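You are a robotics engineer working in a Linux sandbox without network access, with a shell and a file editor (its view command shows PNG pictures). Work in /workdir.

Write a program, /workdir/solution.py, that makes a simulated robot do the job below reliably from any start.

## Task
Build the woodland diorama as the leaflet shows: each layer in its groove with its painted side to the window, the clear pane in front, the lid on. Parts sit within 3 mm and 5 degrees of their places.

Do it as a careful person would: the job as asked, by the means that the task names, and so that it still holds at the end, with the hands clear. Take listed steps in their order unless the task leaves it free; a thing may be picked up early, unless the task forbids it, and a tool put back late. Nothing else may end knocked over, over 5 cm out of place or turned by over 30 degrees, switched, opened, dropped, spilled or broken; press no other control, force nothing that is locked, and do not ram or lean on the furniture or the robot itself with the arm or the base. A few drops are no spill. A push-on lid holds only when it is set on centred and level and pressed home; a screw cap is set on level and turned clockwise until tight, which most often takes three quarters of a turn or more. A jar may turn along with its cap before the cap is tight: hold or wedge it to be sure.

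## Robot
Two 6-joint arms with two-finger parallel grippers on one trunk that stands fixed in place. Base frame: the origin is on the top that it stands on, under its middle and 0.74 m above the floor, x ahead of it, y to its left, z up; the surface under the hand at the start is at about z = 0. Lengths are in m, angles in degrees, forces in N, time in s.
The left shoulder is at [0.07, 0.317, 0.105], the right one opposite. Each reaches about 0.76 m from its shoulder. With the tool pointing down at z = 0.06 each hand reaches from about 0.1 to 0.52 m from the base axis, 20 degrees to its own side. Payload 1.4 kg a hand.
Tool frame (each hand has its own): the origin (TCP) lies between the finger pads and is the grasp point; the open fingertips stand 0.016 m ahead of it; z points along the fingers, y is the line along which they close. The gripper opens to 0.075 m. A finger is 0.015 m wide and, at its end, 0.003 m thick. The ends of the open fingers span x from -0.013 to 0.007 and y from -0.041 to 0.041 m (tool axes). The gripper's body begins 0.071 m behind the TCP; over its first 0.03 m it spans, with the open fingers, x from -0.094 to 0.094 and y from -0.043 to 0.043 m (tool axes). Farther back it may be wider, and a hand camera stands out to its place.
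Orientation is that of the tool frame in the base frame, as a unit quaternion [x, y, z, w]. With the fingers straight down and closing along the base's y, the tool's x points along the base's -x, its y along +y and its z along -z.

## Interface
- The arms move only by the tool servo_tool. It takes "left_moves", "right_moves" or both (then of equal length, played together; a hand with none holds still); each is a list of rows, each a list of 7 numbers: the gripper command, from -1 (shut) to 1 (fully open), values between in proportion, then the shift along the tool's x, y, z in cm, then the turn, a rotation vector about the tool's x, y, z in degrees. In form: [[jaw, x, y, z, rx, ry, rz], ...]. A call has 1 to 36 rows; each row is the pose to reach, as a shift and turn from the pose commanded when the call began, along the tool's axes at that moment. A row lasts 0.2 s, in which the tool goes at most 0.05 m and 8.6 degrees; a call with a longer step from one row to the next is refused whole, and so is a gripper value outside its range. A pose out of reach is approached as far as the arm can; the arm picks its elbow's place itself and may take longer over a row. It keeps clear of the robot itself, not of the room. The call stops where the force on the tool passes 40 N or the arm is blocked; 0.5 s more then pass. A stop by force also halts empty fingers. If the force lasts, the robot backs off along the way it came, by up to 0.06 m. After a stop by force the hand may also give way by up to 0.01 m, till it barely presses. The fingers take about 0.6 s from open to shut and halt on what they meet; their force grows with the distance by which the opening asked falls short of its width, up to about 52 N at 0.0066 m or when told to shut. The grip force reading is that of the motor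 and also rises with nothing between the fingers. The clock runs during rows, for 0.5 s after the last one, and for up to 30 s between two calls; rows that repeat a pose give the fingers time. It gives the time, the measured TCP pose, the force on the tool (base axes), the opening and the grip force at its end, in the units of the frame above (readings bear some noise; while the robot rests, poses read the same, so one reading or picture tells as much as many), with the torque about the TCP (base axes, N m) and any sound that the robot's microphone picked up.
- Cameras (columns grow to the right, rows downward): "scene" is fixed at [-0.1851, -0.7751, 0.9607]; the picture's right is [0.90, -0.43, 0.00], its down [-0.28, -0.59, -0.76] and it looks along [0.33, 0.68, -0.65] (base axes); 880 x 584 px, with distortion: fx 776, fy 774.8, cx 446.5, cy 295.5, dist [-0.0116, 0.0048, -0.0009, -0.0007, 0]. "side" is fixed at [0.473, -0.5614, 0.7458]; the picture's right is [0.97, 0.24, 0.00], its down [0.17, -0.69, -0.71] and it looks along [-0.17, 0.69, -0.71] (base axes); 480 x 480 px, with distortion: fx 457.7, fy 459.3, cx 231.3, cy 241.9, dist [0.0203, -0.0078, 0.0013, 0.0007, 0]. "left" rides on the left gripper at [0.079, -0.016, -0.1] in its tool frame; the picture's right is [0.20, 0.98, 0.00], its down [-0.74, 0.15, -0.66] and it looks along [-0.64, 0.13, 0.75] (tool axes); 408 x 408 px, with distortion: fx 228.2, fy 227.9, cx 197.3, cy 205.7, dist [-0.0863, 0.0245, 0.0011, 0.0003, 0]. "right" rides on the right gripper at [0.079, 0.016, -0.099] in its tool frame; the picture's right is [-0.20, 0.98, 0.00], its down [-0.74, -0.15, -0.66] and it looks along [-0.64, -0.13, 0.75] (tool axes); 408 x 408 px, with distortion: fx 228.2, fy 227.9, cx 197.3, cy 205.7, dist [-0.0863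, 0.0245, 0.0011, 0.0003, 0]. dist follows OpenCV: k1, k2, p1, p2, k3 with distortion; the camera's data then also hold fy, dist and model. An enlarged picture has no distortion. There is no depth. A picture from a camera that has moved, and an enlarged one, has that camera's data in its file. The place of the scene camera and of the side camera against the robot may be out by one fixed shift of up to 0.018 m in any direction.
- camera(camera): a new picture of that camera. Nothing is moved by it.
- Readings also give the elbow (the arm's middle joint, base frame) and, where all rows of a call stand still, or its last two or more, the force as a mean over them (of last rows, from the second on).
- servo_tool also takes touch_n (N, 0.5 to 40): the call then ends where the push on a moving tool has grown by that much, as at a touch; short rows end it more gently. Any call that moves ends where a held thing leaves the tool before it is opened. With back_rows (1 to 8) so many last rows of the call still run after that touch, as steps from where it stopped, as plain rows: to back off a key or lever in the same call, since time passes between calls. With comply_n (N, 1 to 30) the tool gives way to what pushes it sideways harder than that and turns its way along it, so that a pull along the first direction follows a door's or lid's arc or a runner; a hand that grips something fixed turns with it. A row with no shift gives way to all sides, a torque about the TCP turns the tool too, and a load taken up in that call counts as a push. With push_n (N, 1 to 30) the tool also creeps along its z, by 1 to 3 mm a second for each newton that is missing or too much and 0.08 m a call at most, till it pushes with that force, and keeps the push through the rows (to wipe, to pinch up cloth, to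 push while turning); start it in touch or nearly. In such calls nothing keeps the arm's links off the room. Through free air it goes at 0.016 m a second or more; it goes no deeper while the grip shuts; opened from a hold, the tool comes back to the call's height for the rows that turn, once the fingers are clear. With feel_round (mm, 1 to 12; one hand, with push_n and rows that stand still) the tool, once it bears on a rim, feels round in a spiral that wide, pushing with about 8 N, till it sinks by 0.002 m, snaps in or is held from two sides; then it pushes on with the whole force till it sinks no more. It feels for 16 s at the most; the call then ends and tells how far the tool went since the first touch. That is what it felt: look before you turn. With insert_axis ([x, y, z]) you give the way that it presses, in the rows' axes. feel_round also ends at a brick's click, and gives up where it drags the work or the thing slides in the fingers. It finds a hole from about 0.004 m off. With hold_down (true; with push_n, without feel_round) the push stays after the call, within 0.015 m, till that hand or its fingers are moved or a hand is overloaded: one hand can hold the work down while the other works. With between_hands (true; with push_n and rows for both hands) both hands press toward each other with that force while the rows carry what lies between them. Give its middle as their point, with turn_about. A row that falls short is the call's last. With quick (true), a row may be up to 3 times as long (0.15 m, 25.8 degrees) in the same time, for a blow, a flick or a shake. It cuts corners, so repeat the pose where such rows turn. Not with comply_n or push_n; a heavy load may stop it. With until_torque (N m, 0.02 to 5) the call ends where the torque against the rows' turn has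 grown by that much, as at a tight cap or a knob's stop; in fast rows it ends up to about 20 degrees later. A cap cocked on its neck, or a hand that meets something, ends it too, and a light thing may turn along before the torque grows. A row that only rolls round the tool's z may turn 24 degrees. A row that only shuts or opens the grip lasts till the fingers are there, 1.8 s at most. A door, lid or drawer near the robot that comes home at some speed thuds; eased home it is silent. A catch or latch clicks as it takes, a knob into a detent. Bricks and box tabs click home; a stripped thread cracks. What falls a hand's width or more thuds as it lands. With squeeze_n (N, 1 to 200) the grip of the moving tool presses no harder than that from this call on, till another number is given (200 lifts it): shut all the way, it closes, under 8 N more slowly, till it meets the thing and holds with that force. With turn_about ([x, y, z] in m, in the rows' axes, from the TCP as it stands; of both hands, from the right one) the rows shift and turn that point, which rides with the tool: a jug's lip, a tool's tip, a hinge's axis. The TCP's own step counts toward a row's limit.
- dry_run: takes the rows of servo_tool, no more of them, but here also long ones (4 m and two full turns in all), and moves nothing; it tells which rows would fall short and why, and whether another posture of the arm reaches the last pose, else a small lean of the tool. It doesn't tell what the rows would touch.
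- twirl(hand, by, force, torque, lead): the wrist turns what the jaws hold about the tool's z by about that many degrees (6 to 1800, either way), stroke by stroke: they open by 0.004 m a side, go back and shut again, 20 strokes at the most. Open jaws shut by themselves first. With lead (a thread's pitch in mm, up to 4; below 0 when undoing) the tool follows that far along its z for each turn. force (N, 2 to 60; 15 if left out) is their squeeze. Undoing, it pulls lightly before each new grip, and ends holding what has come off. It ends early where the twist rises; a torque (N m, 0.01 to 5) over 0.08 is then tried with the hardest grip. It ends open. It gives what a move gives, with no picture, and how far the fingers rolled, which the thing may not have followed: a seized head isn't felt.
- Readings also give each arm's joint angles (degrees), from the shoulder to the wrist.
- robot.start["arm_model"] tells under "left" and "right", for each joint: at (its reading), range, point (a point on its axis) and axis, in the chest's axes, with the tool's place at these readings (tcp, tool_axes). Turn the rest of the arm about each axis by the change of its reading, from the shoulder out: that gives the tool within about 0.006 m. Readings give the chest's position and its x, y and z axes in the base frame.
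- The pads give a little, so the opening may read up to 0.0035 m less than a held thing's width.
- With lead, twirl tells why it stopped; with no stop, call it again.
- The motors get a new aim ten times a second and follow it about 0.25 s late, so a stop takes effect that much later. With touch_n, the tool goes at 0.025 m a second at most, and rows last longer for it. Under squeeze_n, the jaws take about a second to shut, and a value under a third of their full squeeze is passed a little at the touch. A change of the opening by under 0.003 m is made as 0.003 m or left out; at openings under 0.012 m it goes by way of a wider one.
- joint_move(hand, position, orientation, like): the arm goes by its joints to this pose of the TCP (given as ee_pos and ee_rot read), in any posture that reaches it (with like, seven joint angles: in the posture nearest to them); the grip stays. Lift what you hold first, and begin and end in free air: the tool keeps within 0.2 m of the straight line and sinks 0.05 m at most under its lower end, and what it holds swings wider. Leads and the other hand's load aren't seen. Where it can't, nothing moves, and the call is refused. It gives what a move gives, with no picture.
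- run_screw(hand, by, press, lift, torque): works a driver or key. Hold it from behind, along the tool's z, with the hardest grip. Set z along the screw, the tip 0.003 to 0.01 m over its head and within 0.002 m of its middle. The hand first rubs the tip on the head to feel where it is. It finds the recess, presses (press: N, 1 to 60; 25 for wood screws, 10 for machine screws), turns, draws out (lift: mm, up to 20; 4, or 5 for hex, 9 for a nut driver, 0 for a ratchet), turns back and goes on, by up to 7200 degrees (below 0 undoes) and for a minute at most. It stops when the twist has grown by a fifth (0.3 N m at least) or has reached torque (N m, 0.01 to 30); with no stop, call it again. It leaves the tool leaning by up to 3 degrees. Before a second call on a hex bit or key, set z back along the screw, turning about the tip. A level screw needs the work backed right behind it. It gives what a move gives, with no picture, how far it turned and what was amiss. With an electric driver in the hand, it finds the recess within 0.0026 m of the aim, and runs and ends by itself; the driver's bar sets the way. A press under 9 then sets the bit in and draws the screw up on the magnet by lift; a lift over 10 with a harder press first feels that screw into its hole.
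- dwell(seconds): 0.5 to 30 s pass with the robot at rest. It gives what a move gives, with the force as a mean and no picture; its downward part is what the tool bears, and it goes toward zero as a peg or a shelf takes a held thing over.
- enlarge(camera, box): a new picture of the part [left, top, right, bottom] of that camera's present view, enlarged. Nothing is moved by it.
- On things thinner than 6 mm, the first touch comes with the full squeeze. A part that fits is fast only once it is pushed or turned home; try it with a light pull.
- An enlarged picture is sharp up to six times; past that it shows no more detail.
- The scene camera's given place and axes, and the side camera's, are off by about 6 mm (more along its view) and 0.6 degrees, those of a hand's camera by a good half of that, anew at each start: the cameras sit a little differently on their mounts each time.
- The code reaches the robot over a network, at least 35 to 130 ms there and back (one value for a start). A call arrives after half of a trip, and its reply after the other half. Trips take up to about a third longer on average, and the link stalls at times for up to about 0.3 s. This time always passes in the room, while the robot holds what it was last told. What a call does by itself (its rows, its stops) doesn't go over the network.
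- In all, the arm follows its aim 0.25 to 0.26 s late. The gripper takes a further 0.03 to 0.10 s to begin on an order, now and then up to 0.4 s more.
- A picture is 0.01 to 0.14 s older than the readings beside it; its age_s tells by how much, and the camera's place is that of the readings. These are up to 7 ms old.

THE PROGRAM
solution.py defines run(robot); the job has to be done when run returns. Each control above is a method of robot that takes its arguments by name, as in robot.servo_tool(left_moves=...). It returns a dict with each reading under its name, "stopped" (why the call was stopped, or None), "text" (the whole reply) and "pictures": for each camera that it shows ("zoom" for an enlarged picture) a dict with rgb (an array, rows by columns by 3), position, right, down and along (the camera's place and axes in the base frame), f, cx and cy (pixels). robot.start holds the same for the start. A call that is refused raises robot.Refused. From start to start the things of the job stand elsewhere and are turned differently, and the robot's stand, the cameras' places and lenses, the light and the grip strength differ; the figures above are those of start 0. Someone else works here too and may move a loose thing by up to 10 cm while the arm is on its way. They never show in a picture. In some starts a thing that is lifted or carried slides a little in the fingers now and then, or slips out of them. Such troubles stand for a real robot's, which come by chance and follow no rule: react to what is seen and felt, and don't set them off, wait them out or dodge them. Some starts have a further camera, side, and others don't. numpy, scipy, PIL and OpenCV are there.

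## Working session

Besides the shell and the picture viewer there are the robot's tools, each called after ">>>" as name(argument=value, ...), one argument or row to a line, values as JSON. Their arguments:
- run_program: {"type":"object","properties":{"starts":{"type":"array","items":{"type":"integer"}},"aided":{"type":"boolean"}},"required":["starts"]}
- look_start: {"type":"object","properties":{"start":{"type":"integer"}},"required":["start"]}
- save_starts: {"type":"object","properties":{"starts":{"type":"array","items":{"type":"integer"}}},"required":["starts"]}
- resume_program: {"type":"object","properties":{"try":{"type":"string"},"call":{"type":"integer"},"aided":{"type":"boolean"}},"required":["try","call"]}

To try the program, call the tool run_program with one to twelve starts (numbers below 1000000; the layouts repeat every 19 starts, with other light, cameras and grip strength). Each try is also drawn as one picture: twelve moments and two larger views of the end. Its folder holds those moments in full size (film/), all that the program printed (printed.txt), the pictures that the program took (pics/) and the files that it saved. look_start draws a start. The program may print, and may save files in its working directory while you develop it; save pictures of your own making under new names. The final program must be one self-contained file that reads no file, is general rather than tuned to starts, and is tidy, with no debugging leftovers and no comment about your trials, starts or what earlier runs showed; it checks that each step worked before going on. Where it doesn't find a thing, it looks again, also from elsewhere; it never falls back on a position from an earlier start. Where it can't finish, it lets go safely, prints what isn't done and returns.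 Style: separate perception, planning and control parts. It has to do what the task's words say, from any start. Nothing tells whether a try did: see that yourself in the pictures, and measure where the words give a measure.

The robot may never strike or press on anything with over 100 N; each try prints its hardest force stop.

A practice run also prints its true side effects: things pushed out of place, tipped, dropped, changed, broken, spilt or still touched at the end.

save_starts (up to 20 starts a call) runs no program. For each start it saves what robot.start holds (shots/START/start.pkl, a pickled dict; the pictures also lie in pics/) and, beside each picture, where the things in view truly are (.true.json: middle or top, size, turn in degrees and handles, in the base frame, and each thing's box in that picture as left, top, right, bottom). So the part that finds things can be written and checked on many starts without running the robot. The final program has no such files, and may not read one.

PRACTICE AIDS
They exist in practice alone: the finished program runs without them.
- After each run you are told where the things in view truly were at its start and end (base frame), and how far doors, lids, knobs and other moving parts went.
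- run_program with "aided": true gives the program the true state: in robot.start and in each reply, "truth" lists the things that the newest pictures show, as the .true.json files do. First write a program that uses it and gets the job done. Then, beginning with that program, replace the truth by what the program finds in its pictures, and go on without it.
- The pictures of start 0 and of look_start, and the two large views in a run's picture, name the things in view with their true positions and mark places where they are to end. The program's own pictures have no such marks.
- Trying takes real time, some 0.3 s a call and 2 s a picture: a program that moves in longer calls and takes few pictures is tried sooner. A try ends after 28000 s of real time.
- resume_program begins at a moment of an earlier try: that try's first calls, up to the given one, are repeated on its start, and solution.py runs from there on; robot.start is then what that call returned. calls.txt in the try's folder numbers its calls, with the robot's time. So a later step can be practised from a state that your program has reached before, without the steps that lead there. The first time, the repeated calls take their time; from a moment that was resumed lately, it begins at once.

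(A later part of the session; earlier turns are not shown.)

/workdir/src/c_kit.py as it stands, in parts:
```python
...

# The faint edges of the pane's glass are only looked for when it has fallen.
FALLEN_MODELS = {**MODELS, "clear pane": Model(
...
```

```bash
cd /workdir && cat src/j_scout.py; ls runs | tr '\n' ' '; cat dev/x5.py; cat dev/x6.py; cat dev/resume.txt
```

```text
# ======================================================================
# Control: taking the cameras to where they can see things
# ======================================================================

FAINTEST_FIND = 0.03


def hands_by_nearness(point):
    return HANDS if point[1] > 0 else HANDS[::-1]


class Scout:
    def __init__(self, world, eyes, arms):
        self.world, self.eyes, self.arms = world, eyes, arms

    def cameras(self, first):
        return [first, OTHER[first], *self.eyes.fixed]

    def survey(self):
        """Find everything. Seeing it from several postures also tells how the arms are bent."""
        world, eyes, arms = self.world, self.eyes, self.arms
        for camera in eyes.fixed:
            eyes.take_in(world.cameras[camera])
        for hand in HANDS:
            above = solve_joints(hand, shift(z=0.025) @ world.pose(hand))
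            arms.follow({hand: [above, raised(above[0])]}, BRISK)
        for camera in eyes.fixed:
            eyes.take_in(eyes.whole(camera))
        for y, hand in product((0.2, 0.45, 0.0), HANDS):
            if world.missing or "leaflet" not in world.things:
                patch = corners((0.2, 0.45), SIDE[hand] * y + np.array(both(0.1)), (0, 0.1))
                arms.travel(hand, viewpoint(world, hand, patch, lambda ways: 2 * ways[:, 2]))
                eyes.take_in(eyes.whole(hand))
        if world.missing == {"case"}:
            world.put("case", None, between_stands(world), ON_TABLE)
            self.find_fallen("case")
        if world.missing:
            raise Trouble("not found: " + ", ".join(world.missing))
        glimpses = []
        for hand in HANDS:
            for name in sorted(["case", *SLOTS], key=lambda name: -SIDE[hand] * world.pose(name)[1, 3])[:2]:
                self.point_camera(hand, name)
                view = eyes.whole(hand)
                eyes.take_in(view, name)
                glimpses.append(eyes.glimpse(view))
        for camera, name in product(eyes.fixed, SLOTS):
            if eyes.marks_in_view(camera, name) > 4 * FEWEST_MARKS:
                view = eyes.close_up(camera, [name] + world.riders(name))
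                if eyes.measure(view, name):
                    glimpses.append(eyes.glimpse(view))
        eyes.name_layers(glimpses)

    def point_camera(self, hand, name, slant=0.8):
        """Look at a thing from its front and from above. A hand that holds something only gets out of the way."""
        world = self.world
        if world.riders(hand):
            return self.arms.park(hand)
        wanted = unit(UP - slant * world.pose(name)[:3, 1])
        points = np.concatenate([world.outline(part) for part in [name] + world.riders(name)])
        with suppress(NoWay):
            self.arms.travel(hand, viewpoint(world, hand, points, lambda ways: 3 * ways @ wanted))

    def post_watcher(self, hand, name, tool, postures=()):
        """Put the other hand out of the way, where its camera will see the part go into the case."""
        world = self.world
        entry = world.pose("case") @ SEATS[name] @ shift(z=handling_of(name).seating[-3][0])
        points = np.r_[apply(entry, MODELS[name].bounds), world.outline("case")[1::2]]
        track, front = seating_track(world, hand, name, tool), -entry[:3, 1]
        postures = [*postures, *(() if track is None else solve_joints(hand, track[[-1, 0, -3]]))]
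        self.arms.travel(OTHER[hand], viewpoint(world, OTHER[hand], points,
                                                lambda ways: 3 * (ways @ front).clip(None, 0.65), postures))

    def confirm(self, names, first_camera, wanted=1):
        for name, seen in zip(names, self.eyes.look(names, self.cameras(first_camera), wanted)):
            if not seen:
                raise Trouble(f"the {name} is not where it was expected")

    def watch(self, name, first_camera, beside=(), wanted=2):
        """Measure a held part, which may have slid in the fingers, and the things beside it."""
        self.world.doubt_grip(name)
        self.confirm([*beside, name], first_camera, wanted)

    def views_of(self, name):
        """Pictures from the cameras as they stand, then from elsewhere."""
        eyes, hands = self.eyes, hands_by_nearness(self.world.middle(name))
        yield from map(eyes.whole, [*eyes.fixed, *hands])
        for slant, hand in product((0.8, 0.1), hands):
            self.point_camera(hand, name, slant)
            yield from map(eyes.whole, [hand, *eyes.fixed])

    def in_place(self, name):
        """Whether the case or a stand is about where it was; None if no camera can tell."""
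        self.world.doubt(name, NUDGED)
        cameras = self.cameras(hands_by_nearness(self.world.middle(name))[0])
        return self.eyes.look([name], cameras, fewest_marks=5 * FEWEST_MARKS)[0]

    def locate(self, name):
        """Make sure where the case or a stand is, and search for it if it was moved."""
        if not self.in_place(name):
            self.find_standing(name)
        self.world.missing.discard(name)

    def find_standing(self, name):
        self.world.missing.add(name)
        if not any(self.eyes.search(view, name) for view in self.views_of(name)):
            raise Trouble(f"the {name} is not to be found")

    def inspect_case(self):
        """Whenever the case has been found anew, make sure of its front and of its grooves."""
        if "case" not in self.world.inspected:
            for hand in sorted(HANDS, key=lambda hand: not self.world.riders(hand)):
                self.point_camera(hand, "case")
            self.eyes.tell_lookalikes_apart()

    def find_in_fingers(self, name, hand):
        """Show a held part to the other hand's camera, and find out how it hangs."""
        world, eyes, arms, other = self.world, self.eyes, self.arms, OTHER[hand]
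        arms.park(other)
        arms.travel(hand, showing_posture(world, hand, name))
        glimpses, face = [], world.pose(name)[:3, 1]
        for slant in 0.9, 0.6:
            with suppress(NoWay):
                arms.travel(other, viewpoint(world, other, world.outline(name),
                                             lambda ways: -6 * np.abs(np.abs(ways @ face) - slant)))
            glimpses += [eyes.glimpse(eyes.enlarged(camera, world.middle(name) + corners(*[both(0.08)] * 3)))
                         for camera in self.cameras(other)[:1 if glimpses else None]]
        found = find_part(name, glimpses, InFingers(world.pose(name), apply(world.pose(hand), PINCH * UP)))[0]
        world.put(name, hand, inverse(world.pose(hand)) @ found, ROUGHLY)
        self.confirm([name], other, 3)

    def look_round(self, site, reach, earlier):
        """Glimpses of a place from directions that differ from each other and from those of earlier glimpses."""
        world, eyes, glimpses = self.world, self.eyes, []
        patch = np.r_[site + corners(*[(-reach, 0, reach)] * 2, [0]), site + corners(both(0.05), both(0.05), [0.07])]
        near, far = hands_by_nearness(site)
        for step, hand in enumerate([near, far if abs(site[1]) < 0.3 else near]):
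            used = unit([seen.camera_pose(view.camera)[:3, 3] - site for view, seen in earlier + glimpses
                         if view.camera in HANDS] + [-UP])
            with suppress(NoWay):
                self.arms.travel(hand, viewpoint(
                    world, hand, patch, lambda ways: 6 * ways[:, 2].clip(None, 0.8) - 8 * (ways @ used.T).max(1).clip(0.7),
                    distance=0.17 + 1.5 * reach))
            for camera in [hand, *eyes.fixed][:None if step else 1]:
                view = eyes.enlarged(camera, site + 1.3 * (patch - site))
                eyes.take_in(view)
                glimpses.append(eyes.glimpse(view))
        return glimpses

    def search_site(self, name, site):
        """Look at a site from afar, then closely at whatever seems to be the part. Gives its pose, or None."""
        glimpses, aim = self.look_round(site, 0.18, []), np.full(3, np.inf)
        for _ in range(4):
            found, score = find_part(name, glimpses, OnGround(FALLEN_MODELS[name], self.world.bodies(name), site))
            middle = apply(found, FALLEN_MODELS[name].middle)
            if np.linalg.norm(middle - aim) < 0.04:
                return found if score > FAINTEST_FIND else None
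            glimpses, aim = glimpses[:4] + glimpses[4:][-4:] + self.look_round(middle, 0.08, glimpses), middle
        return None

    def find_fallen(self, name):
        """Search for a part round the place where it was last, then over the rest of the table."""
        world, site = self.world, self.world.middle(name) * (1, 1, 0)
        for hand in hands_by_nearness(site):
            self.arms.park(hand)
            self.arms.open_to(hand, 0.0)
        others = sorted(corners((0.1, 0.35), (-0.45, -0.15, 0.15, 0.45), [0]), key=lambda other: np.linalg.norm(other - site))
        with world.lacking(name):
            finds = (self.search_site(name, place) for place in [site, *others])
            found = next((find for find in finds if find is not None), None)
        if found is None:
            raise Hopeless(f"the {name} has fallen out of sight")
        if name in EITHER_WAY_ROUND and found[:3, 0] @ world.pose("case")[:3, 0] < 0:
            found = found @ turn("z", 180)
        if name == "case" and upright(found):
            world.put(name, None, on_table(*found[:2, 3], heading(found)), ON_TABLE / 3)
        else:
            world.put(name, None, found, ROUGHLY)
        self.confirm([name], hands_by_nearness(world.middle(name))[0], 2)
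002_start12 002_start18 003_start3 004_start12 004_start5 005_start15 006_start7 008_start3 009_start12 009_start3 010_start2 010_start3 011_start0 011_start2 012_start2 013_start100 013_start101 013_start102 013_start103 013_start104 013_start105 013_start95 013_start96 014_start106 014_start107 014_start108 014_start109 014_start110 014_start111 014_start112 014_start113 014_start116 014_start117 014_start121 014_start123 015_start16 016_start16 017_start1 017_start11 017_start13 017_start18 017_start5 017_start8 018_start0 018_start1 018_start10 018_start12 018_start14 018_start17 018_start2 018_start3 018_start5 018_start6 018_start7 018_start9 019_start0 019_start1 019_start2 019_start3 019_start5 019_start6 020_start0 021_start121 022_start5 023_start5 024_start190 024_start191 024_start192 024_start193 024_start195 024_start196 024_start197 024_start198 024_start199 024_start200 024_start201 024_start202 025_start193 025_start194 025_start198 025_start213 026_start194 026_start203 026_start204 026_start205 026_start206 026_start207 026_start208 026_start213 027_start194 027_start208 027_start209 027_start210 027_start211 027_start212 027_start214 027_start215 027_start216 027_start232 # goes on from the end of an earlier try (name in /workdir/dev/resume.txt)
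class _Some(dict):
    def __iter__(s):
        import sys
        return iter(s.some) if sys._getframe(1).f_code.co_name=='build' else dict.__iter__(s)
SEATS=_Some(SEATS); ATTEMPTS=4
def _run(robot):
    r,*names=open('/workdir/dev/resume.txt').read().strip().split(',')
    j=_revive(robot,r); SEATS.some=names; j.scout.survey=lambda:None; inst=j.install
    def first(n): j.install=inst; raise Trouble('resumed')
    j.install=first
    try: j.build()
    except Hopeless as h: print('Gave up',h)
    j.finish()
# lays the blue layer flat, tries a drag and a hoist
def _run(robot):
    j=Job(robot); j.scout.survey(); w,a=j.world,j.arms; n='blue layer'; j.hands.pick(n); h=w.holder(n)
    global resting_place
    rp=resting_place; c=(w.pose('case')[:3,3]*.45+w.pose('rack')[:3,3]*.55)*(0,1,0)+(.27,-.03,0); best=min((rp(w,h,n,3000) for _ in range(40)),key=lambda P:np.linalg.norm(apply(P,(0,0,.05))-c)); print('REST',apply(best,(0,0,.05))*1000,best[:3,1].tolist())
    resting_place=lambda *a:best
    j.hands.set_down(n); j.scout.find_fallen(n)
    F=underside(w.pose(n)); h='left'; T=np.array([F@turn('z',y)@turn('y',180)@shift(z=-FINGERTIP) for y in range(0,360,10)]); sp=Space(w,h,.05,[n]); q=solve_joints(h,shift(z=.03)@T); T=T[np.argmax(sp.margin(q).clip(None,15)+1000*sp.clearance(q))]
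    a.park('right'); a.open_to(h,.05); a.travel(h,solve_joints(h,shift(z=.03)@T)); j.scout.confirm([n],h,2); T=underside(w.pose(n))@inverse(F)@T; a.glide(h,[shift(z=.012)@T],CAREFUL); a.settle(h,shift(z=.012)@T); P=w.pose(n)
    T2=shift(x=-.04)@T@turn('z',15); a.glide(h,[shift(z=-.001)@T,shift(z=-.001)@T2,shift(z=.04)@T2],GENTLE); j.scout.find_fallen(n); print('DRAG',_tw(inverse(T2@inverse(T)@P)@w.pose(n)))
    j.retrieve(n); j.install(n); j.finish()
022_start5,blue layer
```

```bash
cd /workdir && sed -n '/^def subdivided/,$p' src/h_plan.py | sed -n 1,330p
```

```text
(no output)
```

```bash
cd /workdir && cat src/h_plan.py
```

```text
# ======================================================================
# Planning: keeping clear, and paths
# ======================================================================

PATH_CLEARANCE, TRACK_CLEARANCE = 0.022, 0.001
# The robot does not bring a gripper nearer than this to its upper arm or to the plates that the arms stand on.
OWN_ROOM = 0.014
# The case is so heavy that an arm hangs this much below its command with it.
CASE_DROOP = 0.04


def raised(swivel):
    """A posture high above everything."""
    return np.array([swivel, -10.0, 85, 70, 0, 0])


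def ball_gaps(some, others):
    """The least gap between two sets of balls, or stacks of such sets."""
    a, b = some[..., :3], np.swapaxes(others[..., :3], -1, -2)
    squares = np.square(a).sum(-1)[..., None] + np.square(b).sum(-2)[..., None, :] - 2 * a @ b
    return (np.sqrt(squares.clip(0)) - some[..., 3:] - others[..., None, :, 3]).min((-1, -2))


@lru_cache(maxsize=None)
def part_balls(name):
    """Balls that fill a thing's blocks."""
    balls = []
    for middle, half in MODELS[name].blocks:
        grid = corners(*(np.linspace(-reach, reach, int(np.ceil(reach / 0.009)) + 1) for reach in half - half.min()))
        balls.append(move_balls(middle, np.c_[grid, np.full(len(grid), half.min())]))
    return np.concatenate(balls)


def room_blocks(world):
    """The table, walls just beyond all that is known to be in the room, and the space where missing things may stand."""
    sides = np.concatenate([world.outline(name)[:, 1:2] + both(0.02 if name in SEATS else 0.14) for name in world.riders(None)]
                           + [foot[None, 1:2] + both(0.14) for foot in ARM_FOOT.values()]
                           + [view.pose[1:2, 3:] + both(0.11 * (name in HANDS)) for name, view in world.cameras.items()])
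    far, left, right = max([0.5] + [world.outline(name)[:, 0].max() for name in world.riders(None)]), sides.max(), sides.min()
    blocks = [block(both(2), both(2), (-1, 0)), block((far, 2), both(2), both(2)),
              block(both(2), (left, 2), both(2)), block(both(2), (-2, right), both(2))]
    blocks += [(pose(foot * (1, 1, 0)), FOOT_PLATE + OWN_ROOM) for foot in ARM_FOOT.values()]
    if world.missing:
        blocks.append(block((0.2, 2), both(2), (0, POST_TOP if "case" in world.things else 2 * END_OUTSIDE)))
    if world.missing & set(SEATS):
        middle, half = block(both(WALL_OUTSIDE), both(END_OUTSIDE), (0, POST_TOP + 0.07))
        blocks.append((world.pose("case") @ middle, half))
    return blocks


class Space:
    """The room that one arm has, with its fingers at some opening."""

    def __init__(self, world, hand, opening, without=(), partner_postures=None):
        """Things, or the other hand, named in without do not count. The other arm may be given other postures."""
        self.world, self.hand, self.gripper = world, hand, gripper_balls(hand, opening)
        held = world.riders(hand)
        self.load = np.concatenate([np.zeros((0, 4))] + [
            move_balls(world.relative(name, hand), part_balls(name)) for name in held if name not in without])
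        self.load[:, 3] += CASE_DROOP * ("case" in held)
        blocks = room_blocks(world) + [(world.pose(name) @ middle, half) for name in world.things
                                       if name not in without and name not in held
                                       for middle, half in MODELS[name].blocks]
        into = inverse(np.array([middle for middle, _ in blocks]))
        self.turns = into[:, :3, :3].transpose(1, 0, 2).reshape(-1, 3).astype(np.float32)
        self.shifts = into[:, :3, 3].T.reshape(-1, 1).astype(np.float32)
        self.halves = np.array([half for _, half in blocks]).T.reshape(-1, 1).astype(np.float32)
        other = OTHER[hand]
        postures = world.joints(other) if partner_postures is None else partner_postures
        partner = [np.concatenate(arm_balls(other, joints, gripper_balls(other, world.opening[other])), -2).reshape(-1, 4)
                   for joints in (postures, world.motors_for(other, postures))]
        self.balls, self.balls_as_read = (np.r_[POLE_BALLS, balls[:len(FOOT_BALLS) if other in without else None]]
                                          for balls in partner)

    def block_gaps(self, balls):
        centres = balls[..., :3].reshape(-1, 3).T.astype(np.float32)
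        beyond = (np.abs(self.turns @ centres + self.shifts) - self.halves).clip(0)
        squares = np.square(beyond).reshape(3, -1, centres.shape[1]).sum(0).min(0)
        return (np.sqrt(squares).reshape(balls.shape[:-1]) - balls[..., 3]).min(-1)

    def clearance(self, joints):
        """The robot keeps clear of itself by its readings, so there must be room by those as well as truly."""
        carried = np.concatenate([self.gripper, self.load])
        upper, fore, tool = arm_balls(self.hand, joints, carried)
        read = arm_balls(self.hand, joints - self.world.bend(self.hand, joints), self.gripper[::2])
        moving, as_read = (np.concatenate(arm, -2)[..., len(FOOT_BALLS) + 1:, :] for arm in ((upper, fore, tool), read))
        outer = tool[..., np.linalg.norm(carried[:, :3] - WRIST_IN_TOOL, axis=1) > 0.125, :]
        own = np.minimum(ball_gaps(tool, upper) - OWN_ROOM, ball_gaps(outer, fore) + 0.02)
        return np.min([self.block_gaps(moving), ball_gaps(moving, self.balls), own,
                       ball_gaps(as_read, self.balls_as_read) + 0.005], 0)

    def margin(self, joints):
        return joint_margin(joints - self.world.bend(self.hand, joints))

    def path(self, start, goal):
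        """Postures to go through by straight moves of the joints. Near a tight end, less room will do."""
        ends = np.array([start, goal])
        end_clearance, end_margin = self.clearance(ends), self.margin(ends).min()

        def free(a, b):
            joints = np.linspace(a, b, int(np.abs((b - a) * [1, 1, 1, 0.6, 0.5, 0.3]).sum() / 2) + 2)
            for part in joints[1::4], np.delete(joints, np.s_[1::4], 0):
                from_ends = np.linalg.norm(part[:, None] - ends, axis=2)
                needed = (end_clearance - 0.002 + room * from_ends / 50).min(1).clip(None, room)
                if self.margin(part).min() < min(2, end_margin - 0.5) or (self.clearance(part) < needed).any():
                    return False
            return True

        for room in PATH_CLEARANCE, PATH_CLEARANCE / 2:
            for share, back in product((0, 0.3, 0.6, 1), (0, 8, 16)):
                a, b = (end + share * (raised(end[0]) - end) - back * np.eye(6)[1] for end in ends)
                if free(start, a) and free(b, goal) and free(a, b):
                    return shortened([start, a, b, goal], free)
            path = grow_trees(start, goal, free)
            if path:
                return shortened(path, free)
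        raise NoWay(f"the {self.hand} arm has no free path")


def grow_trees(start, goal, free):
    """Join two postures by growing a random tree of paths from each."""
    trees = [[start]], [[goal]]
    known = np.array([start, goal, raised(start[0])])

    def nearest(tree, target):
        return tree[np.linalg.norm([branch[-1] for branch in tree] - target, axis=1).argmin()]

    for attempt in range(2000):
        room = 20 + attempt / 25
        target = RANDOM.uniform(np.maximum(known.min(0) - room, JOINT_LOW), np.minimum(known.max(0) + room, JOINT_HIGH))
        branch = nearest(trees[attempt % 2], target)
        new = branch[-1] + unit(target - branch[-1]) * RANDOM.choice((4, 10, 20, 40))
        if free(branch[-1], new):
            trees[attempt % 2].append(branch + [new])
            facing = nearest(trees[1 - attempt % 2], new)
            if free(new, facing[-1]):
                path = branch + [new] + facing[::-1]
                return path[::-1] if attempt % 2 else path
    return None


def shortened(path, free):
    kept, index = [path[0]], 0
    while index < len(path) - 1:
        index = next((k for k in range(len(path) - 1, index + 1, -1) if free(path[index], path[k])), index + 1)
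        kept.append(path[index])
    return kept


# ======================================================================
# Planning: grips, the tracks along which parts are lifted and set in,
# and passing a layer from hand to hand
# ======================================================================

# tools: poses of the tool on the part.
Grips = namedtuple("Grips", "tools costs")
# wide, narrow: openings for taking and letting go. lifting, seating: heights above the stand or the
# seat, with the lean that is possible there; at the last three the part is free.
Handling = namedtuple("Handling", "grips width wide narrow lifting seating releases")
BACK_OFF, HOVER, HANDOVER_COST, BARRED = 0.045, 0.005, 7.0, 1e6


def layer_grips():
    """Pinches near an edge, with the tool tilted in the layer's plane."""
    depth, found = 0.012, []
    edges = [(shift(z=LAYER_HEIGHT), (0, 0.025, 0.048), range(-45, 66, 5)),
             (turn("y", 180), (0, 0.04), range(-45, 46, 15))]
    edges += [(shift(side * LAYER_HALF, 0, 0.087) @ turn("y", side * 90), (0,), range(-60, 61, 10)) for side in both(1)]
    for edge, offsets, tilts in edges:
        for offset, flip, tilt in product(sorted({way * size for size in offsets for way in both(1)}), (0, 180), tilts):
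            tool = edge @ shift(offset, 0, -depth) @ turn("z", flip) @ turn("y", 180 + tilt) @ shift(z=-PINCH)
            found.append((tool, 30 * abs(offset) + (tilt / 50) ** 2))
    return Grips(*map(np.array, zip(*found)))


def lid_grips():
    """Pinches on the knob that keep the gripper off the rest of the lid."""
    yaws, tilts = np.array(list(product(range(0, 360, 15), range(-60, 61, 5)))).T
    tools = shift(z=KNOB_MIDDLE) @ turn("z", yaws) @ turn("y", 180 + tilts) @ shift(z=-PINCH)
    balls = move_balls(tools, gripper_balls("left", 2 * KNOB_RADIUS))
    clear = (balls[..., 2] - balls[..., 3]).min(1) > LID_HEIGHT + 0.004
    return Grips(tools[clear], (tilts[clear] / 30) ** 2)


LAYER_HANDLING = Handling(
    layer_grips(), 2 * LAYER_FACE, wide=0.036, narrow=0.013, releases=(0.002, 0.007, 0.013, 0.02),
    lifting=[(0, 0), (0.016, 0), (0.027, 1), (0.033, 5), (0.041, 13), (0.052, 18)],
    seating=[(0.04, 1), (0.06, 2.5), (0.071, 5.5), (0.08, 9), (0.088, 12), (0.102, 18), (0.115, 24)])
LID_HANDLING = Handling(
    lid_grips(), 2 * KNOB_RADIUS, wide=0.06, narrow=0.05, releases=(-0.002,),
    lifting=[(0, 0), (0.01, 0), (0.018, 0), (0.025, 2), (0.035, 5), (0.05, 10)],
    seating=[(0.008, 0), (0.016, 0), (0.024, 0), (0.031, 1), (0.04, 3), (0.05, 6)])


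def handling_of(name):
    return LID_HANDLING if name == "lid" else LAYER_HANDLING


def rising_tracks(hand, name, base, profile):
    """Ways for a part to rise from a pose, each with a cost.

    The wrist cannot point straight down far above the table, so the part may lean: about its
    length as far as the profile (heights and angles) lets it, and higher up about the wrist's axis.
    """
    heights, angles = np.array(profile, float).T
    across = unit(np.cross(base[:3, 3] - ARM_FOOT[hand], UP))
    along = base[:3, 0] * np.sign(base[:3, 0] @ across)
    filling = part_balls(name)[:, :3] @ base[:3, :3].T
    ways = [(share, share * angles[:, None] * along) for share in (0, 0.33, 0.66, 1)]
    ways += [(share, share * (angles[:, None] - 12).clip(0) * across) for share in (0.5, 1.1)]
    for share, turns in ways:
        leans = pose(rotation=Rotation.from_rotvec(turns, degrees=True).as_matrix())
        dip = filling[:, 2].min() - apply(leans, filling)[..., 2].min(1)
        yield pose(base[:3, 3] + (heights + dip)[:, None] * UP) @ leans @ pose(rotation=base[:3, :3]), 2 * share


def track_costs(space, track, tools, least_margin):
    """For each grip, how awkward it is to take a part along a track."""
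    joints = solve_joints(space.hand, track[None] @ tools[:, None])
    margin, clearance = space.margin(joints).min(1), np.full(len(tools), -1.0)
    for index in np.nonzero(margin > least_margin)[0]:
        clearance[index] = space.clearance(joints[index, [0, 1, -3, -1]]).min()
    costs = (8 - margin).clip(0) / 2.5 + (0.005 - clearance).clip(0) * 800
    return np.where(clearance > TRACK_CLEARANCE, costs, BARRED)


def best_tracks(space, name, options, tools, least_margin):
    """For each grip, the cheapest of some tracks and its cost."""
    costs, tracks = np.full(len(tools), BARRED), [None] * len(tools)
    for track, extra in sorted(options, key=lambda option: option[1]):
        hopeful = np.nonzero(costs > extra + 0.3)[0]
        if len(hopeful) and space.block_gaps(move_balls(track[-3:], part_balls(name))).min() > 0.002:
            for index, cost in zip(hopeful, extra + track_costs(space, track, tools[hopeful], least_margin)):
                if cost < costs[index]:
                    costs[index], tracks[index] = cost, track
    return costs, tracks


def lifting_tracks(world, hand, name, tools, least_margin=2.5):
    """Tracks that lift a part above its neighbours or, failing that, just out of its stand."""
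    handling, base = handling_of(name), world.pose(name)
    space = Space(world, hand, handling.wide, (name, OTHER[hand]))
    crowded = any(gap(base, world.pose(other))[0] < 0.1 for other in LAYERS if other != name and other in world.things)
    options = [(track, cost + 3 * crowded) for track, cost in rising_tracks(hand, name, base, handling.lifting)]
    if crowded:
        options += rising_tracks(hand, name, base, handling.lifting + [(0.075, 20), (0.1, 25), (0.122, 30)])
    return best_tracks(space, name, options, tools, least_margin)


def seating_tracks(world, hand, name, tools, least_margin=2.5):
    """Tracks from where a part is let go, at or a little above its seat, to the air above the case."""
    handling, seat = handling_of(name), world.pose("case") @ SEATS[name]
    space = Space(world, hand, handling.narrow, (name, OTHER[hand]))
    options = [(track, 1.5 * cost + 150 * release) for release in handling.releases
               for track, cost in rising_tracks(hand, name, seat, [(release, 0)] + handling.seating)]
    return best_tracks(space, name, options, tools, least_margin)


def lifting_track(world, hand, name, tool):
    """The tool's poses for lifting a part with a chosen grip."""
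    track = lifting_tracks(world, hand, name, tool[None], -1)[1][0]
    if track is None:
        raise NoWay(f"the {name} is out of reach")
    return track @ tool


def seating_track(world, hand, name, tool):
    """The tool's poses for seating a part with a chosen grip, from the last to the first, or None."""
    track = seating_tracks(world, hand, name, tool[None], 0.5)[1][0]
    return None if track is None else track @ tool


@lru_cache(maxsize=None)
def meeting_places():
    """Poses for a layer between the arms, and each hand's joint margin there with each grip."""
    count = 1200
    x, y, z, yaw, lean, swing = RANDOM.uniform((0.2, -0.15, 0.2, -140, -10, -70), (0.45, 0.15, 0.42, -40, 110, 70),
                                               (count, 6)).T
    places = on_table(x, y, yaw, z) @ turn("x", lean) @ turn("y", swing) @ shift(z=-LAYER_HEIGHT / 2)
    return places, {hand: np.array([joint_margin(solve_joints(hand, places @ tool))
                                    for tool in LAYER_HANDLING.grips.tools]) for hand in HANDS}


@lru_cache(maxsize=None)
def grip_shadows():
    """The cells of a layer's plane that the gripper sweeps, with some room, on its way to each grip."""
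    cell, size, tools = 0.005, 150, LAYER_HANDLING.grips.tools
    shadows = np.zeros((len(tools), size, size), np.uint8)
    balls = np.unique(np.r_[gripper_balls("left", 0.0), [(*WRIST_IN_TOOL, 0.06)]] * [1, 0, 1, 1], axis=0)
    for shadow, tool in zip(shadows, tools):
        for x, _, z, radius in move_balls(tool @ shift(z=[0, -BACK_OFF / 2, -BACK_OFF]), balls).reshape(-1, 4) / cell:
            cv2.circle(shadow, (round(x + size / 2), round(z + size / 2)), round(radius + 1.6), 1, -1)
    return shadows.reshape(len(tools), -1).astype(np.float32)


@lru_cache(maxsize=None)
def passing_costs(giver):
    """The cost of passing a layer from each grip of one hand to each grip of the other."""
    margins = meeting_places()[1]
    shared = (margins[giver] > 12).astype(np.float32) @ (margins[OTHER[giver]] > 12).T
    apart = grip_shadows() @ grip_shadows().T == 0
    return np.where(apart & (shared >= 8), HANDOVER_COST + 20 / (shared + 1), BARRED)


def finishing_costs(seating, handovers):
    """For each hand and grip, the cost of seating a layer with at most so many handovers."""
    costs = seating
    for _ in range(handovers):
        costs = {hand: np.minimum(seating[hand],
                                  (passing_costs(hand) + LAYER_HANDLING.grips.costs + costs[OTHER[hand]]).min(1))
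                 for hand in HANDS}
    return costs


def choose_grip(world, name):
    """The hand that should pick a part up, and the tool's pose on the part."""
    grips = handling_of(name).grips
    lifting = {hand: lifting_tracks(world, hand, name, grips.tools)[0] + grips.costs for hand in HANDS}
    seating = {hand: seating_tracks(world, hand, name, grips.tools)[0] for hand in HANDS}
    costs = np.array([lifting[hand] + seating[hand] for hand in HANDS])
    if name in LAYERS and costs.min() > HANDOVER_COST:
        finishing = finishing_costs(seating, 2)
        costs = np.array([lifting[hand] + finishing[hand] for hand in HANDS])
    if costs.min() >= BARRED:
        raise NoWay(f"no grip takes the {name} to its place")
    hand, index = np.unravel_index(costs.argmin(), costs.shape)
    return HANDS[hand], grips.tools[index]


def random_places(count):
    """Poses for a layer between the arms, any way up."""
    middles = RANDOM.uniform((0.2, -0.15, 0.2), (0.45, 0.15, 0.42), (count, 3))
    return pose(middles, Rotation.random(count, RANDOM).as_matrix()) @ shift(z=-LAYER_HEIGHT / 2)


def plan_handover(world, giver, name):
    """Where the giver should hold a layer out, and the other hand's grip on it."""
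    taker, grips, wide = OTHER[giver], LAYER_HANDLING.grips, LAYER_HANDLING.wide
    holding, in_and_out = world.relative(giver, name), shift(z=[0, -BACK_OFF])
    giver_space = Space(world, giver, wide, [taker])
    room = ball_gaps(move_balls(grips.tools, gripper_balls(taker, wide)), move_balls(holding, giver_space.gripper))
    seating = {hand: seating_tracks(world, hand, name, grips.tools)[0] for hand in HANDS}
    costs = finishing_costs(seating, 2)[taker] + grips.costs + 300 * (0.025 - room).clip(0) + BARRED * (room < 0.01)
    places = np.r_[meeting_places()[0], random_places(20000)]
    giving = solve_joints(giver, places @ holding)
    places, giving = places[joint_margin(giving) > 8], giving[joint_margin(giving) > 8]
    for index in np.argsort(costs)[:(costs < BARRED).sum()]:
        ease = np.minimum(joint_margin(solve_joints(taker, places @ grips.tools[index])), joint_margin(giving))
        merits = np.where(ease > 8, ease.clip(None, 20) + 10 * places[:, 2, 2], -BARRED)
        for place in np.argsort(-merits)[:min(12, (ease > 8).sum())]:
            taking = solve_joints(taker, places[place] @ grips.tools[index] @ in_and_out)
            leaving = solve_joints(giver, places[place] @ holding @ in_and_out)
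            if (min(joint_margin(taking).min(), joint_margin(leaving).min()) > 6
                    and giver_space.clearance(leaving).min() > 0.03
                    and Space(world, taker, wide, [name], giving[place]).clearance(taking).min() > 0.01):
                return places[place], grips.tools[index]
    raise NoWay(f"the {name} cannot be passed to the other hand")


def first_reachable(space, tools, least_clearance):
    """The index of the first of some rows of tool poses that an arm can go through."""
    joints = solve_joints(space.hand, tools)
    for index in np.nonzero(space.margin(joints).min(1) > 6)[0]:
        if space.clearance(joints[index]).min() > least_clearance:
            return index
    raise NoWay(f"the {space.hand} hand has no room for what it holds")


def setting_way(space, tools, height):
    """The first of some poses of the tool to which it can come down, and from which it can withdraw: its index and the way."""
    ways = np.stack([shift(z=height) @ tools, tools, tools @ shift(z=-BACK_OFF)], 1)
    index = first_reachable(space, ways, 0.004)
    return index, ways[index, :2]


def laying_way(world, name, count=30000):
    """The tool's way down with a held part, to just above a free bit of the table; the part lies as low as it can."""
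    x, y, yaw, spin, tip = RANDOM.uniform((0.1, -0.5, 0, 0, -40), (0.45, 0.5, 360, 360, 90), (count, 5)).T
    flat = turn("x", RANDOM.choice(both(90), count) * (name in LAYERS))
    places = on_table(x, y, yaw) @ turn("x", tip.clip(0)) @ turn("z", spin) @ flat @ inverse(MODELS[name].blocks[0][0])
    heights, hand = apply(places, FALLEN_MODELS[name].bounds)[..., 2], world.holder(name)
    tools = (shift(z=HOVER - heights.min(1)) @ places)[np.argsort(np.ptp(heights, axis=1))] @ world.relative(hand, name)
    return setting_way(Space(world, hand, handling_of(name).wide, [OTHER[hand]]), tools, BACK_OFF)[1]


def showing_posture(world, hand, name):
    """A posture in which a hand holds a part out, with a face toward the other arm."""
    places = random_places(5000)
    toward = unit(ARM_FOOT[OTHER[hand]] + (0.15, 0, 0.4) - places[:, :3, 3])
    merits = np.abs((places[:, :3, 1] * toward).sum(1)) + SIDE[hand] * places[:, 1, 3] + places[:, 2, 2] * (name == "lid") * 3
    tools = places[np.argsort(-merits), None] @ world.relative(hand, name)
    return solve_joints(hand, tools[first_reachable(Space(world, hand, world.opening[hand]), tools, 0.04), 0])


# ======================================================================
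# Planning: where a hand's camera should look from
# ======================================================================

FULL_VIEW = 7.0


def skeleton(hand, joints):
    """A few points along an arm."""
    shoulder, elbow, pitch, _, tool = arm_frames(hand, joints)
    return np.concatenate([apply(shoulder, [(0, 0, 0.16), (0, 0, UPPER_ARM)]), apply(elbow, [(0.12, 0, FOREARM_RISE)]),
                           apply(pitch, [(0, 0, 0), (WRIST_LINK, 0, 0.05)]), apply(tool, [(0, 0, -0.1), (0, 0, -0.02)])], -2)


def looking_postures(world, hand, target, count=60000):
    """Easy postures, most of which have a point in the part of the camera's picture that the fingers leave free."""
    low, high = (-110, -70, 40, -10, -70, -110), (110, 45, 165, 82, 70, 110)
    aside = RANDOM.normal((-14, 0), 13, (count, 2))
    cameras = (pose(target, Rotation.random(count, RANDOM).as_matrix()) @ shift(z=-RANDOM.uniform(0.2, 0.6, count))
               @ turn("x", aside[:, 0]) @ turn("y", aside[:, 1]))
    joints = np.r_[solve_joints(hand, cameras[cameras[:, 2, 3] > 0.15] @ inverse(world.mount(hand))),
                   RANDOM.uniform(low, high, (count // 10, 6))]
    easy = (joint_margin(joints) > 6) & (joints > low).all(1) & (joints < high).all(1)
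    return joints[easy][tool_pose(hand, joints[easy])[:, 2, 3] > 0.14]


def viewpoint(world, hand, points, liking, partner_postures=(), distance=0.3):
    """A posture from which a hand's camera sees some points.

    liking rates the directions from the points to the camera. The other arm is about to go
    through partner_postures, and will be in the last of them while the camera looks.
    """
    other, view = OTHER[hand], world.cameras[hand]
    joints = np.r_[[world.joints(hand)], looking_postures(world, hand, points.mean(0))]
    cameras = tool_pose(hand, joints) @ world.mount(hand)
    pixels = view.pixels((points - cameras[:, None, :3, 3]) @ cameras[:, :3, :3])
    shown = view.holds(pixels, 15) & (pixels[..., 1] < 0.7 * view.size[1])
    away = cameras[:, :3, 3] - points.mean(0)
    stops = np.array([world.joints(other), *partner_postures])
    passing = np.concatenate([stops] + [np.linspace(a, b, 6) for a, b in zip(stops, stops[1:])])
    room = cKDTree(skeleton(other, passing).reshape(-1, 3)).query(skeleton(hand, joints))[0].min(1)
    merit = (liking(unit(away)) - 4 * np.abs(np.linalg.norm(away, axis=1) - distance) - 60 * (0.19 - room).clip(0)
             - np.linalg.norm(joints - joints[0], axis=1) / 400)
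    merit[0] += 0.3
    partner = arm_balls(other, stops[-1], gripper_balls(other, 0.03)[::2])
    space = Space(world, hand, FULL_OPENING, partner_postures=stops)
    best, best_merit = None, -np.inf
    for index in np.argsort(-merit - FULL_VIEW * shown.mean(1)):
        if merit[index] + FULL_VIEW * shown[index].mean() <= best_merit:
            break
        eye = cameras[index, :3, 3]
        balls = np.concatenate([*partner, POLE_BALLS, *arm_balls(hand, joints[index], space.gripper)])
        total = merit[index] + FULL_VIEW * (shown[index] & ~behind_balls(points - eye, balls - (*eye, 0))).mean()
        if total > best_merit and space.clearance(joints[index]) > (0.032 if index else PATH_CLEARANCE):
            best, best_merit = joints[index], total
    if best is None:
        raise NoWay(f"the {hand} hand has nowhere to look from")
    return best
```

```bash
cd /workdir && grep -h "Setback" runs/02[4-7]*/printed.txt | sed 's/the [a-z]* layer/X/; s/the clear pane/X/; s/the pane/X/' | cut -c1-110 | sort | uniq -c | sort -rn; grep -c "does not take" runs/02[4-7]*/printed.txt | grep -v ':0'; cat dev/debug.py
```

```text
runs/024_start191/printed.txt:1
runs/024_start192/printed.txt:1
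runs/024_start197/printed.txt:1
runs/025_start198/printed.txt:1
runs/027_start208/printed.txt:1
runs/027_start216/printed.txt:1


# ---- debug harness (development only)
import pickle, time, traceback, builtins
np.set_printoptions(precision=1, suppress=True, linewidth=200)
_LOG=[]; _T0=time.time(); _J={'notes':[]}; _F=open('debug.txt','w')
def print(*a):
    builtins.print(*a,file=_F,flush=True)
    if str(a[0]).startswith(('Setback','Not done','Gave')): _J['notes'].append(str(a[0]).replace('Setback: ','').replace('the ','')[:60])
def _tw(m): return np.round(pose_to_twist(m)*[1000,1000,1000,57.3,57.3,57.3],1)+0.0
def _wrap(cls,name,after=None,before=None):
    f=getattr(cls,name,None)
    if f is None: return
    def g(self,*a,**k):
        if before: before(self,*a,**k)
        r=f(self,*a,**k)
        if after: after(self,r,*a,**k)
        return r
    setattr(cls,name,g)
_views={}
def _fit(w,f,view,name,*a,**k):
    if not hasattr(view,'_d'): view._d=dict(camera=view.camera,cast=view.cast,jpg=cv2.imencode('.jpg',view.rgb,[1,92,cv2.IMWRITE_JPEG_SAMPLING_FACTOR,cv2.IMWRITE_JPEG_SAMPLING_FACTOR_444])[1],pose=view.pose,focal=view.focal,centre=view.centre,dist=view.dist)
    st=RANDOM.bit_generator.state
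    c=w.sight(view,name).colour_match(f.pose) if f.count else []
    RANDOM.bit_generator.state=st
    print(f'    fit#{len(_LOG)} {view.camera} {name} {f.score:.2f} n{f.count} c{np.mean(c) if len(c) else -1:.2f}/{len(c)}',_tw(inverse(w.in_camera(view.camera,name)())@f.pose))
    _LOG.append(dict(view=view._d,name=name,fit=tuple(f),world=_snap(w),call=_J['n']))
def _snap(w): return dict(mean=w.mean.copy(),cov=w.cov.astype(np.float32),places=dict(w.places),things={k:tuple(v) for k,v in w.things.items()},missing=set(w.missing),motors=dict(w.motors),opening=dict(w.opening),mounts=w.mounts)
_wrap(World,'fit',_fit)
_wrap(Job,'__init__',lambda j,r,*a:_J.update(j=j))
_ALL=[c for c in list(globals().values()) if isinstance(c,type) and c.__name__ in('Job','Scout','Hands','Builder')]
for _c in _ALL:
  for _n in ('survey','pick','seat','hand_over','take_stock','press_home','locate','set_down','lift_case','find_standing','check_seated','find_fallen','find_in_fingers','search_site','pick_up','finish'):
    _wrap(_c,_n,before=lambda j,*a,_n=_n,**k:print(f'{_n} {[x for x in a if isinstance(x,str)]} t={j.arms.readings["time_s"]} real={time.time()-_T0:.0f} call={_J["n"]}'))
  _wrap(_c,'watch',lambda j,r,name,*a,**k:print('  off seat',_tw(inverse(SEATS.get(name,np.eye(4)))@j.world.relative(name,'case')),'in hand',_tw(twist_to_pose(j.world.value(name)))))
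  def _grip(j,r,hand,name):
    t=j.world.relative(hand,name); print('  grip',hand,'pinch',apply(t,[0,0,PINCH])*1000,'z',t[:3,2].round(2).tolist(),'w',j.arms.readings[hand+'_width'],j.arms.readings[hand+'_grasp_force'])
  _wrap(_c,'close_on',_grip)
  _wrap(_c,'check_seated',lambda j,r,name:(print('  SEATED',name,_tw(inverse(SEATS[name])@j.world.relative(name,'case')))))
  _wrap(_c,'survey',lambda j,r:[print('  ',n,t.parent,_tw(j.world.relative(n,t.parent))) for n,t in j.world.things.items()])
_fp=find_part; _FINDS=[]
def _vd(view): return dict(camera=view.camera,cast=view.cast,jpg=cv2.imencode('.png',view.rgb)[1],pose=view.pose,focal=view.focal,centre=view.centre,dist=view.dist)
def find_part(name,G,prior):
    r=_fp(name,G,prior); print(f'  FIND#{len(_FINDS)}',name,type(prior).__name__,len(G),f'score {r[1]:.2f} middle',apply(r[0],FALLEN_MODELS[name].middle)*1000,'y',r[0][:3,1].round(2).tolist(),'z',r[0][:3,2].round(2).tolist(),*([_tw(inverse(prior.last)@r[0])] if hasattr(prior,'last') else []))
    _FINDS.append(dict(name=name,found=r,site=prior.site,last=getattr(prior,'last',None),glimpses=[(_vd(v),_snap(x)) for v,x in G])); pickle.dump(_FINDS,open('finds.pkl','wb')); return r
_pr=plan_rescue
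def plan_rescue(w,n,*a):
    r=_pr(w,n,*a); print('  RESCUE',f'{r.cost:.1f} {r.hand} open{r.opening} tip{np.round(apply(r.held,(0,0,FINGERTIP))*1000).astype(int)} pitch{gap(r.way[-1],r.held)[1]:.0f} p{r.press*1000:.0f} lift{np.round(r.lift*100).astype(int)}'); return r
_wrap(Eyes,'tell_lookalikes_apart',lambda e,r:print('  INSPECT',_tw(inverse(_J['p'])@e.world.pose('case'))),lambda e:_J.update(p=e.world.pose('case')))
_pc=plan_case_lift
def plan_case_lift(w):
    r=_pc(w); print('  RESCUE case',f'{r.cost:.1f} {r.hand} tip{np.round(apply(r.held,(0,0,FINGERTIP))*1000).astype(int)} pitch{gap(r.way[-1],r.held)[1]:.0f}'); return r
_wrap(Arms,'settle',lambda s,r,*a,**k:print(f'  settled {r*1000:.1f} in',_J['n']-_J['s']),lambda *a,**k:_J.update(s=_J['n']))
class _Spy:
    def __init__(s,r): s._r=r; _J['n']=0; _J['calls']=[]
    def __getattr__(s,n):
        f=getattr(s._r,n)
        if n in('start','Refused'): return f
        def g(**k):
            z=f(**k); _J['n']+=1
            for h in [h for h in HANDS if h+'_moves' in k]:
                a=_J['j'].arms; row=np.array(k[h+'_moves'][-1]); aim=a.aim[h]@twist_to_pose(np.r_[row[1:4]/100,np.radians(row[4:])])
                print(f'      call{_J["n"]} {h} rows{len(k[h+"_moves"])} lag',solve_joints(h,aim)-solve_joints(h,read_pose(z,h)),f'strain {gap(aim,read_pose(z,h))[0]*1000:.1f}','F',z[h+'_ft_force'],'w',z[h+'_width'],z['stopped'] or '')
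                extra=[l for l in z['text'].split('\n') if not l.startswith(('left_','right_','chest','time_s','truth')) and l.strip() and 'joints allow' not in l]
                if extra: print('      TEXT',' / '.join(extra)[:400])
                _J['calls'].append((k,aim,{a:b for a,b in z.items() if a not in('pictures','text')},_J['n']))
            if z.get('truth') and z.get('pictures'): _J.setdefault('truth',[]).append((_J['n'],z['truth']))
            return z
        return g
_run=run
def _revive(robot,name):
    """A Job in the state in which an earlier try ended."""
    import glob
    L=pickle.load(open(glob.glob(f'/workdir/runs/{name}/log.pkl')[0],'rb')); now=robot.start
    robot.start=L['start']; j=Job(robot); w=j.world; s=L['end']; _J['start']=L['start']
    w.mean=s['mean'].copy(); w.cov=s['cov'].astype(float); w.places=dict(s['places']); w.things={k:Thing(*v) for k,v in s['things'].items()}; w.motors=dict(s['motors']); w.opening=dict(s['opening']); w.missing=set(s['missing'])
    a=j.arms
    if 'arms' in L: a.aim,a.jaw=L['arms']
    else:
        for k,_,z,n in L['calls']:
            h='left' if 'left_moves' in k else 'right'; row=np.array(k[h+'_moves'][-1]); a.aim[h]=a.aim[h]@twist_to_pose(np.r_[row[1:4]/100,np.radians(row[4:])]); a.jaw[h]=row[0]
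            if z['stopped']: a.aim={h:read_pose(z,h) for h in HANDS}
    a.readings=now if 'left_ee_pos' in now else L['calls'][-1][2]; w.note_readings(a.readings)
    j.done=[n for n in SEATS if w.things.get(n) and w.things[n].parent=='case']
    return j
def run(robot):
    try: _run(_Spy(robot))
    except Exception as e: print(traceback.format_exc()[-900:]); _J['notes'].append('EXC '+repr(e)[:100])
    w=_J['j'].world
    for h in HANDS: print(h,*[f'{k} {np.round(w.value((h,k)),2).tolist()}' for k in ('offset','sag','slack')],_tw(twist_to_pose(w.value((h,'mount')))))
    pickle.dump(dict(log=_LOG,calls=_J['calls'],truth=_J.get('truth'),end=_snap(w),arms=(_J['j'].arms.aim,_J['j'].arms.jaw),start=_J.get('start') or dict(robot.start)),open('log.pkl','wb'))
    builtins.print(f'done={len(_J["j"].done)} real={time.time()-_T0:.0f} cpu={time.process_time():.0f} calls={_J["n"]}',' | '.join(_J['notes'])[-500:])
```

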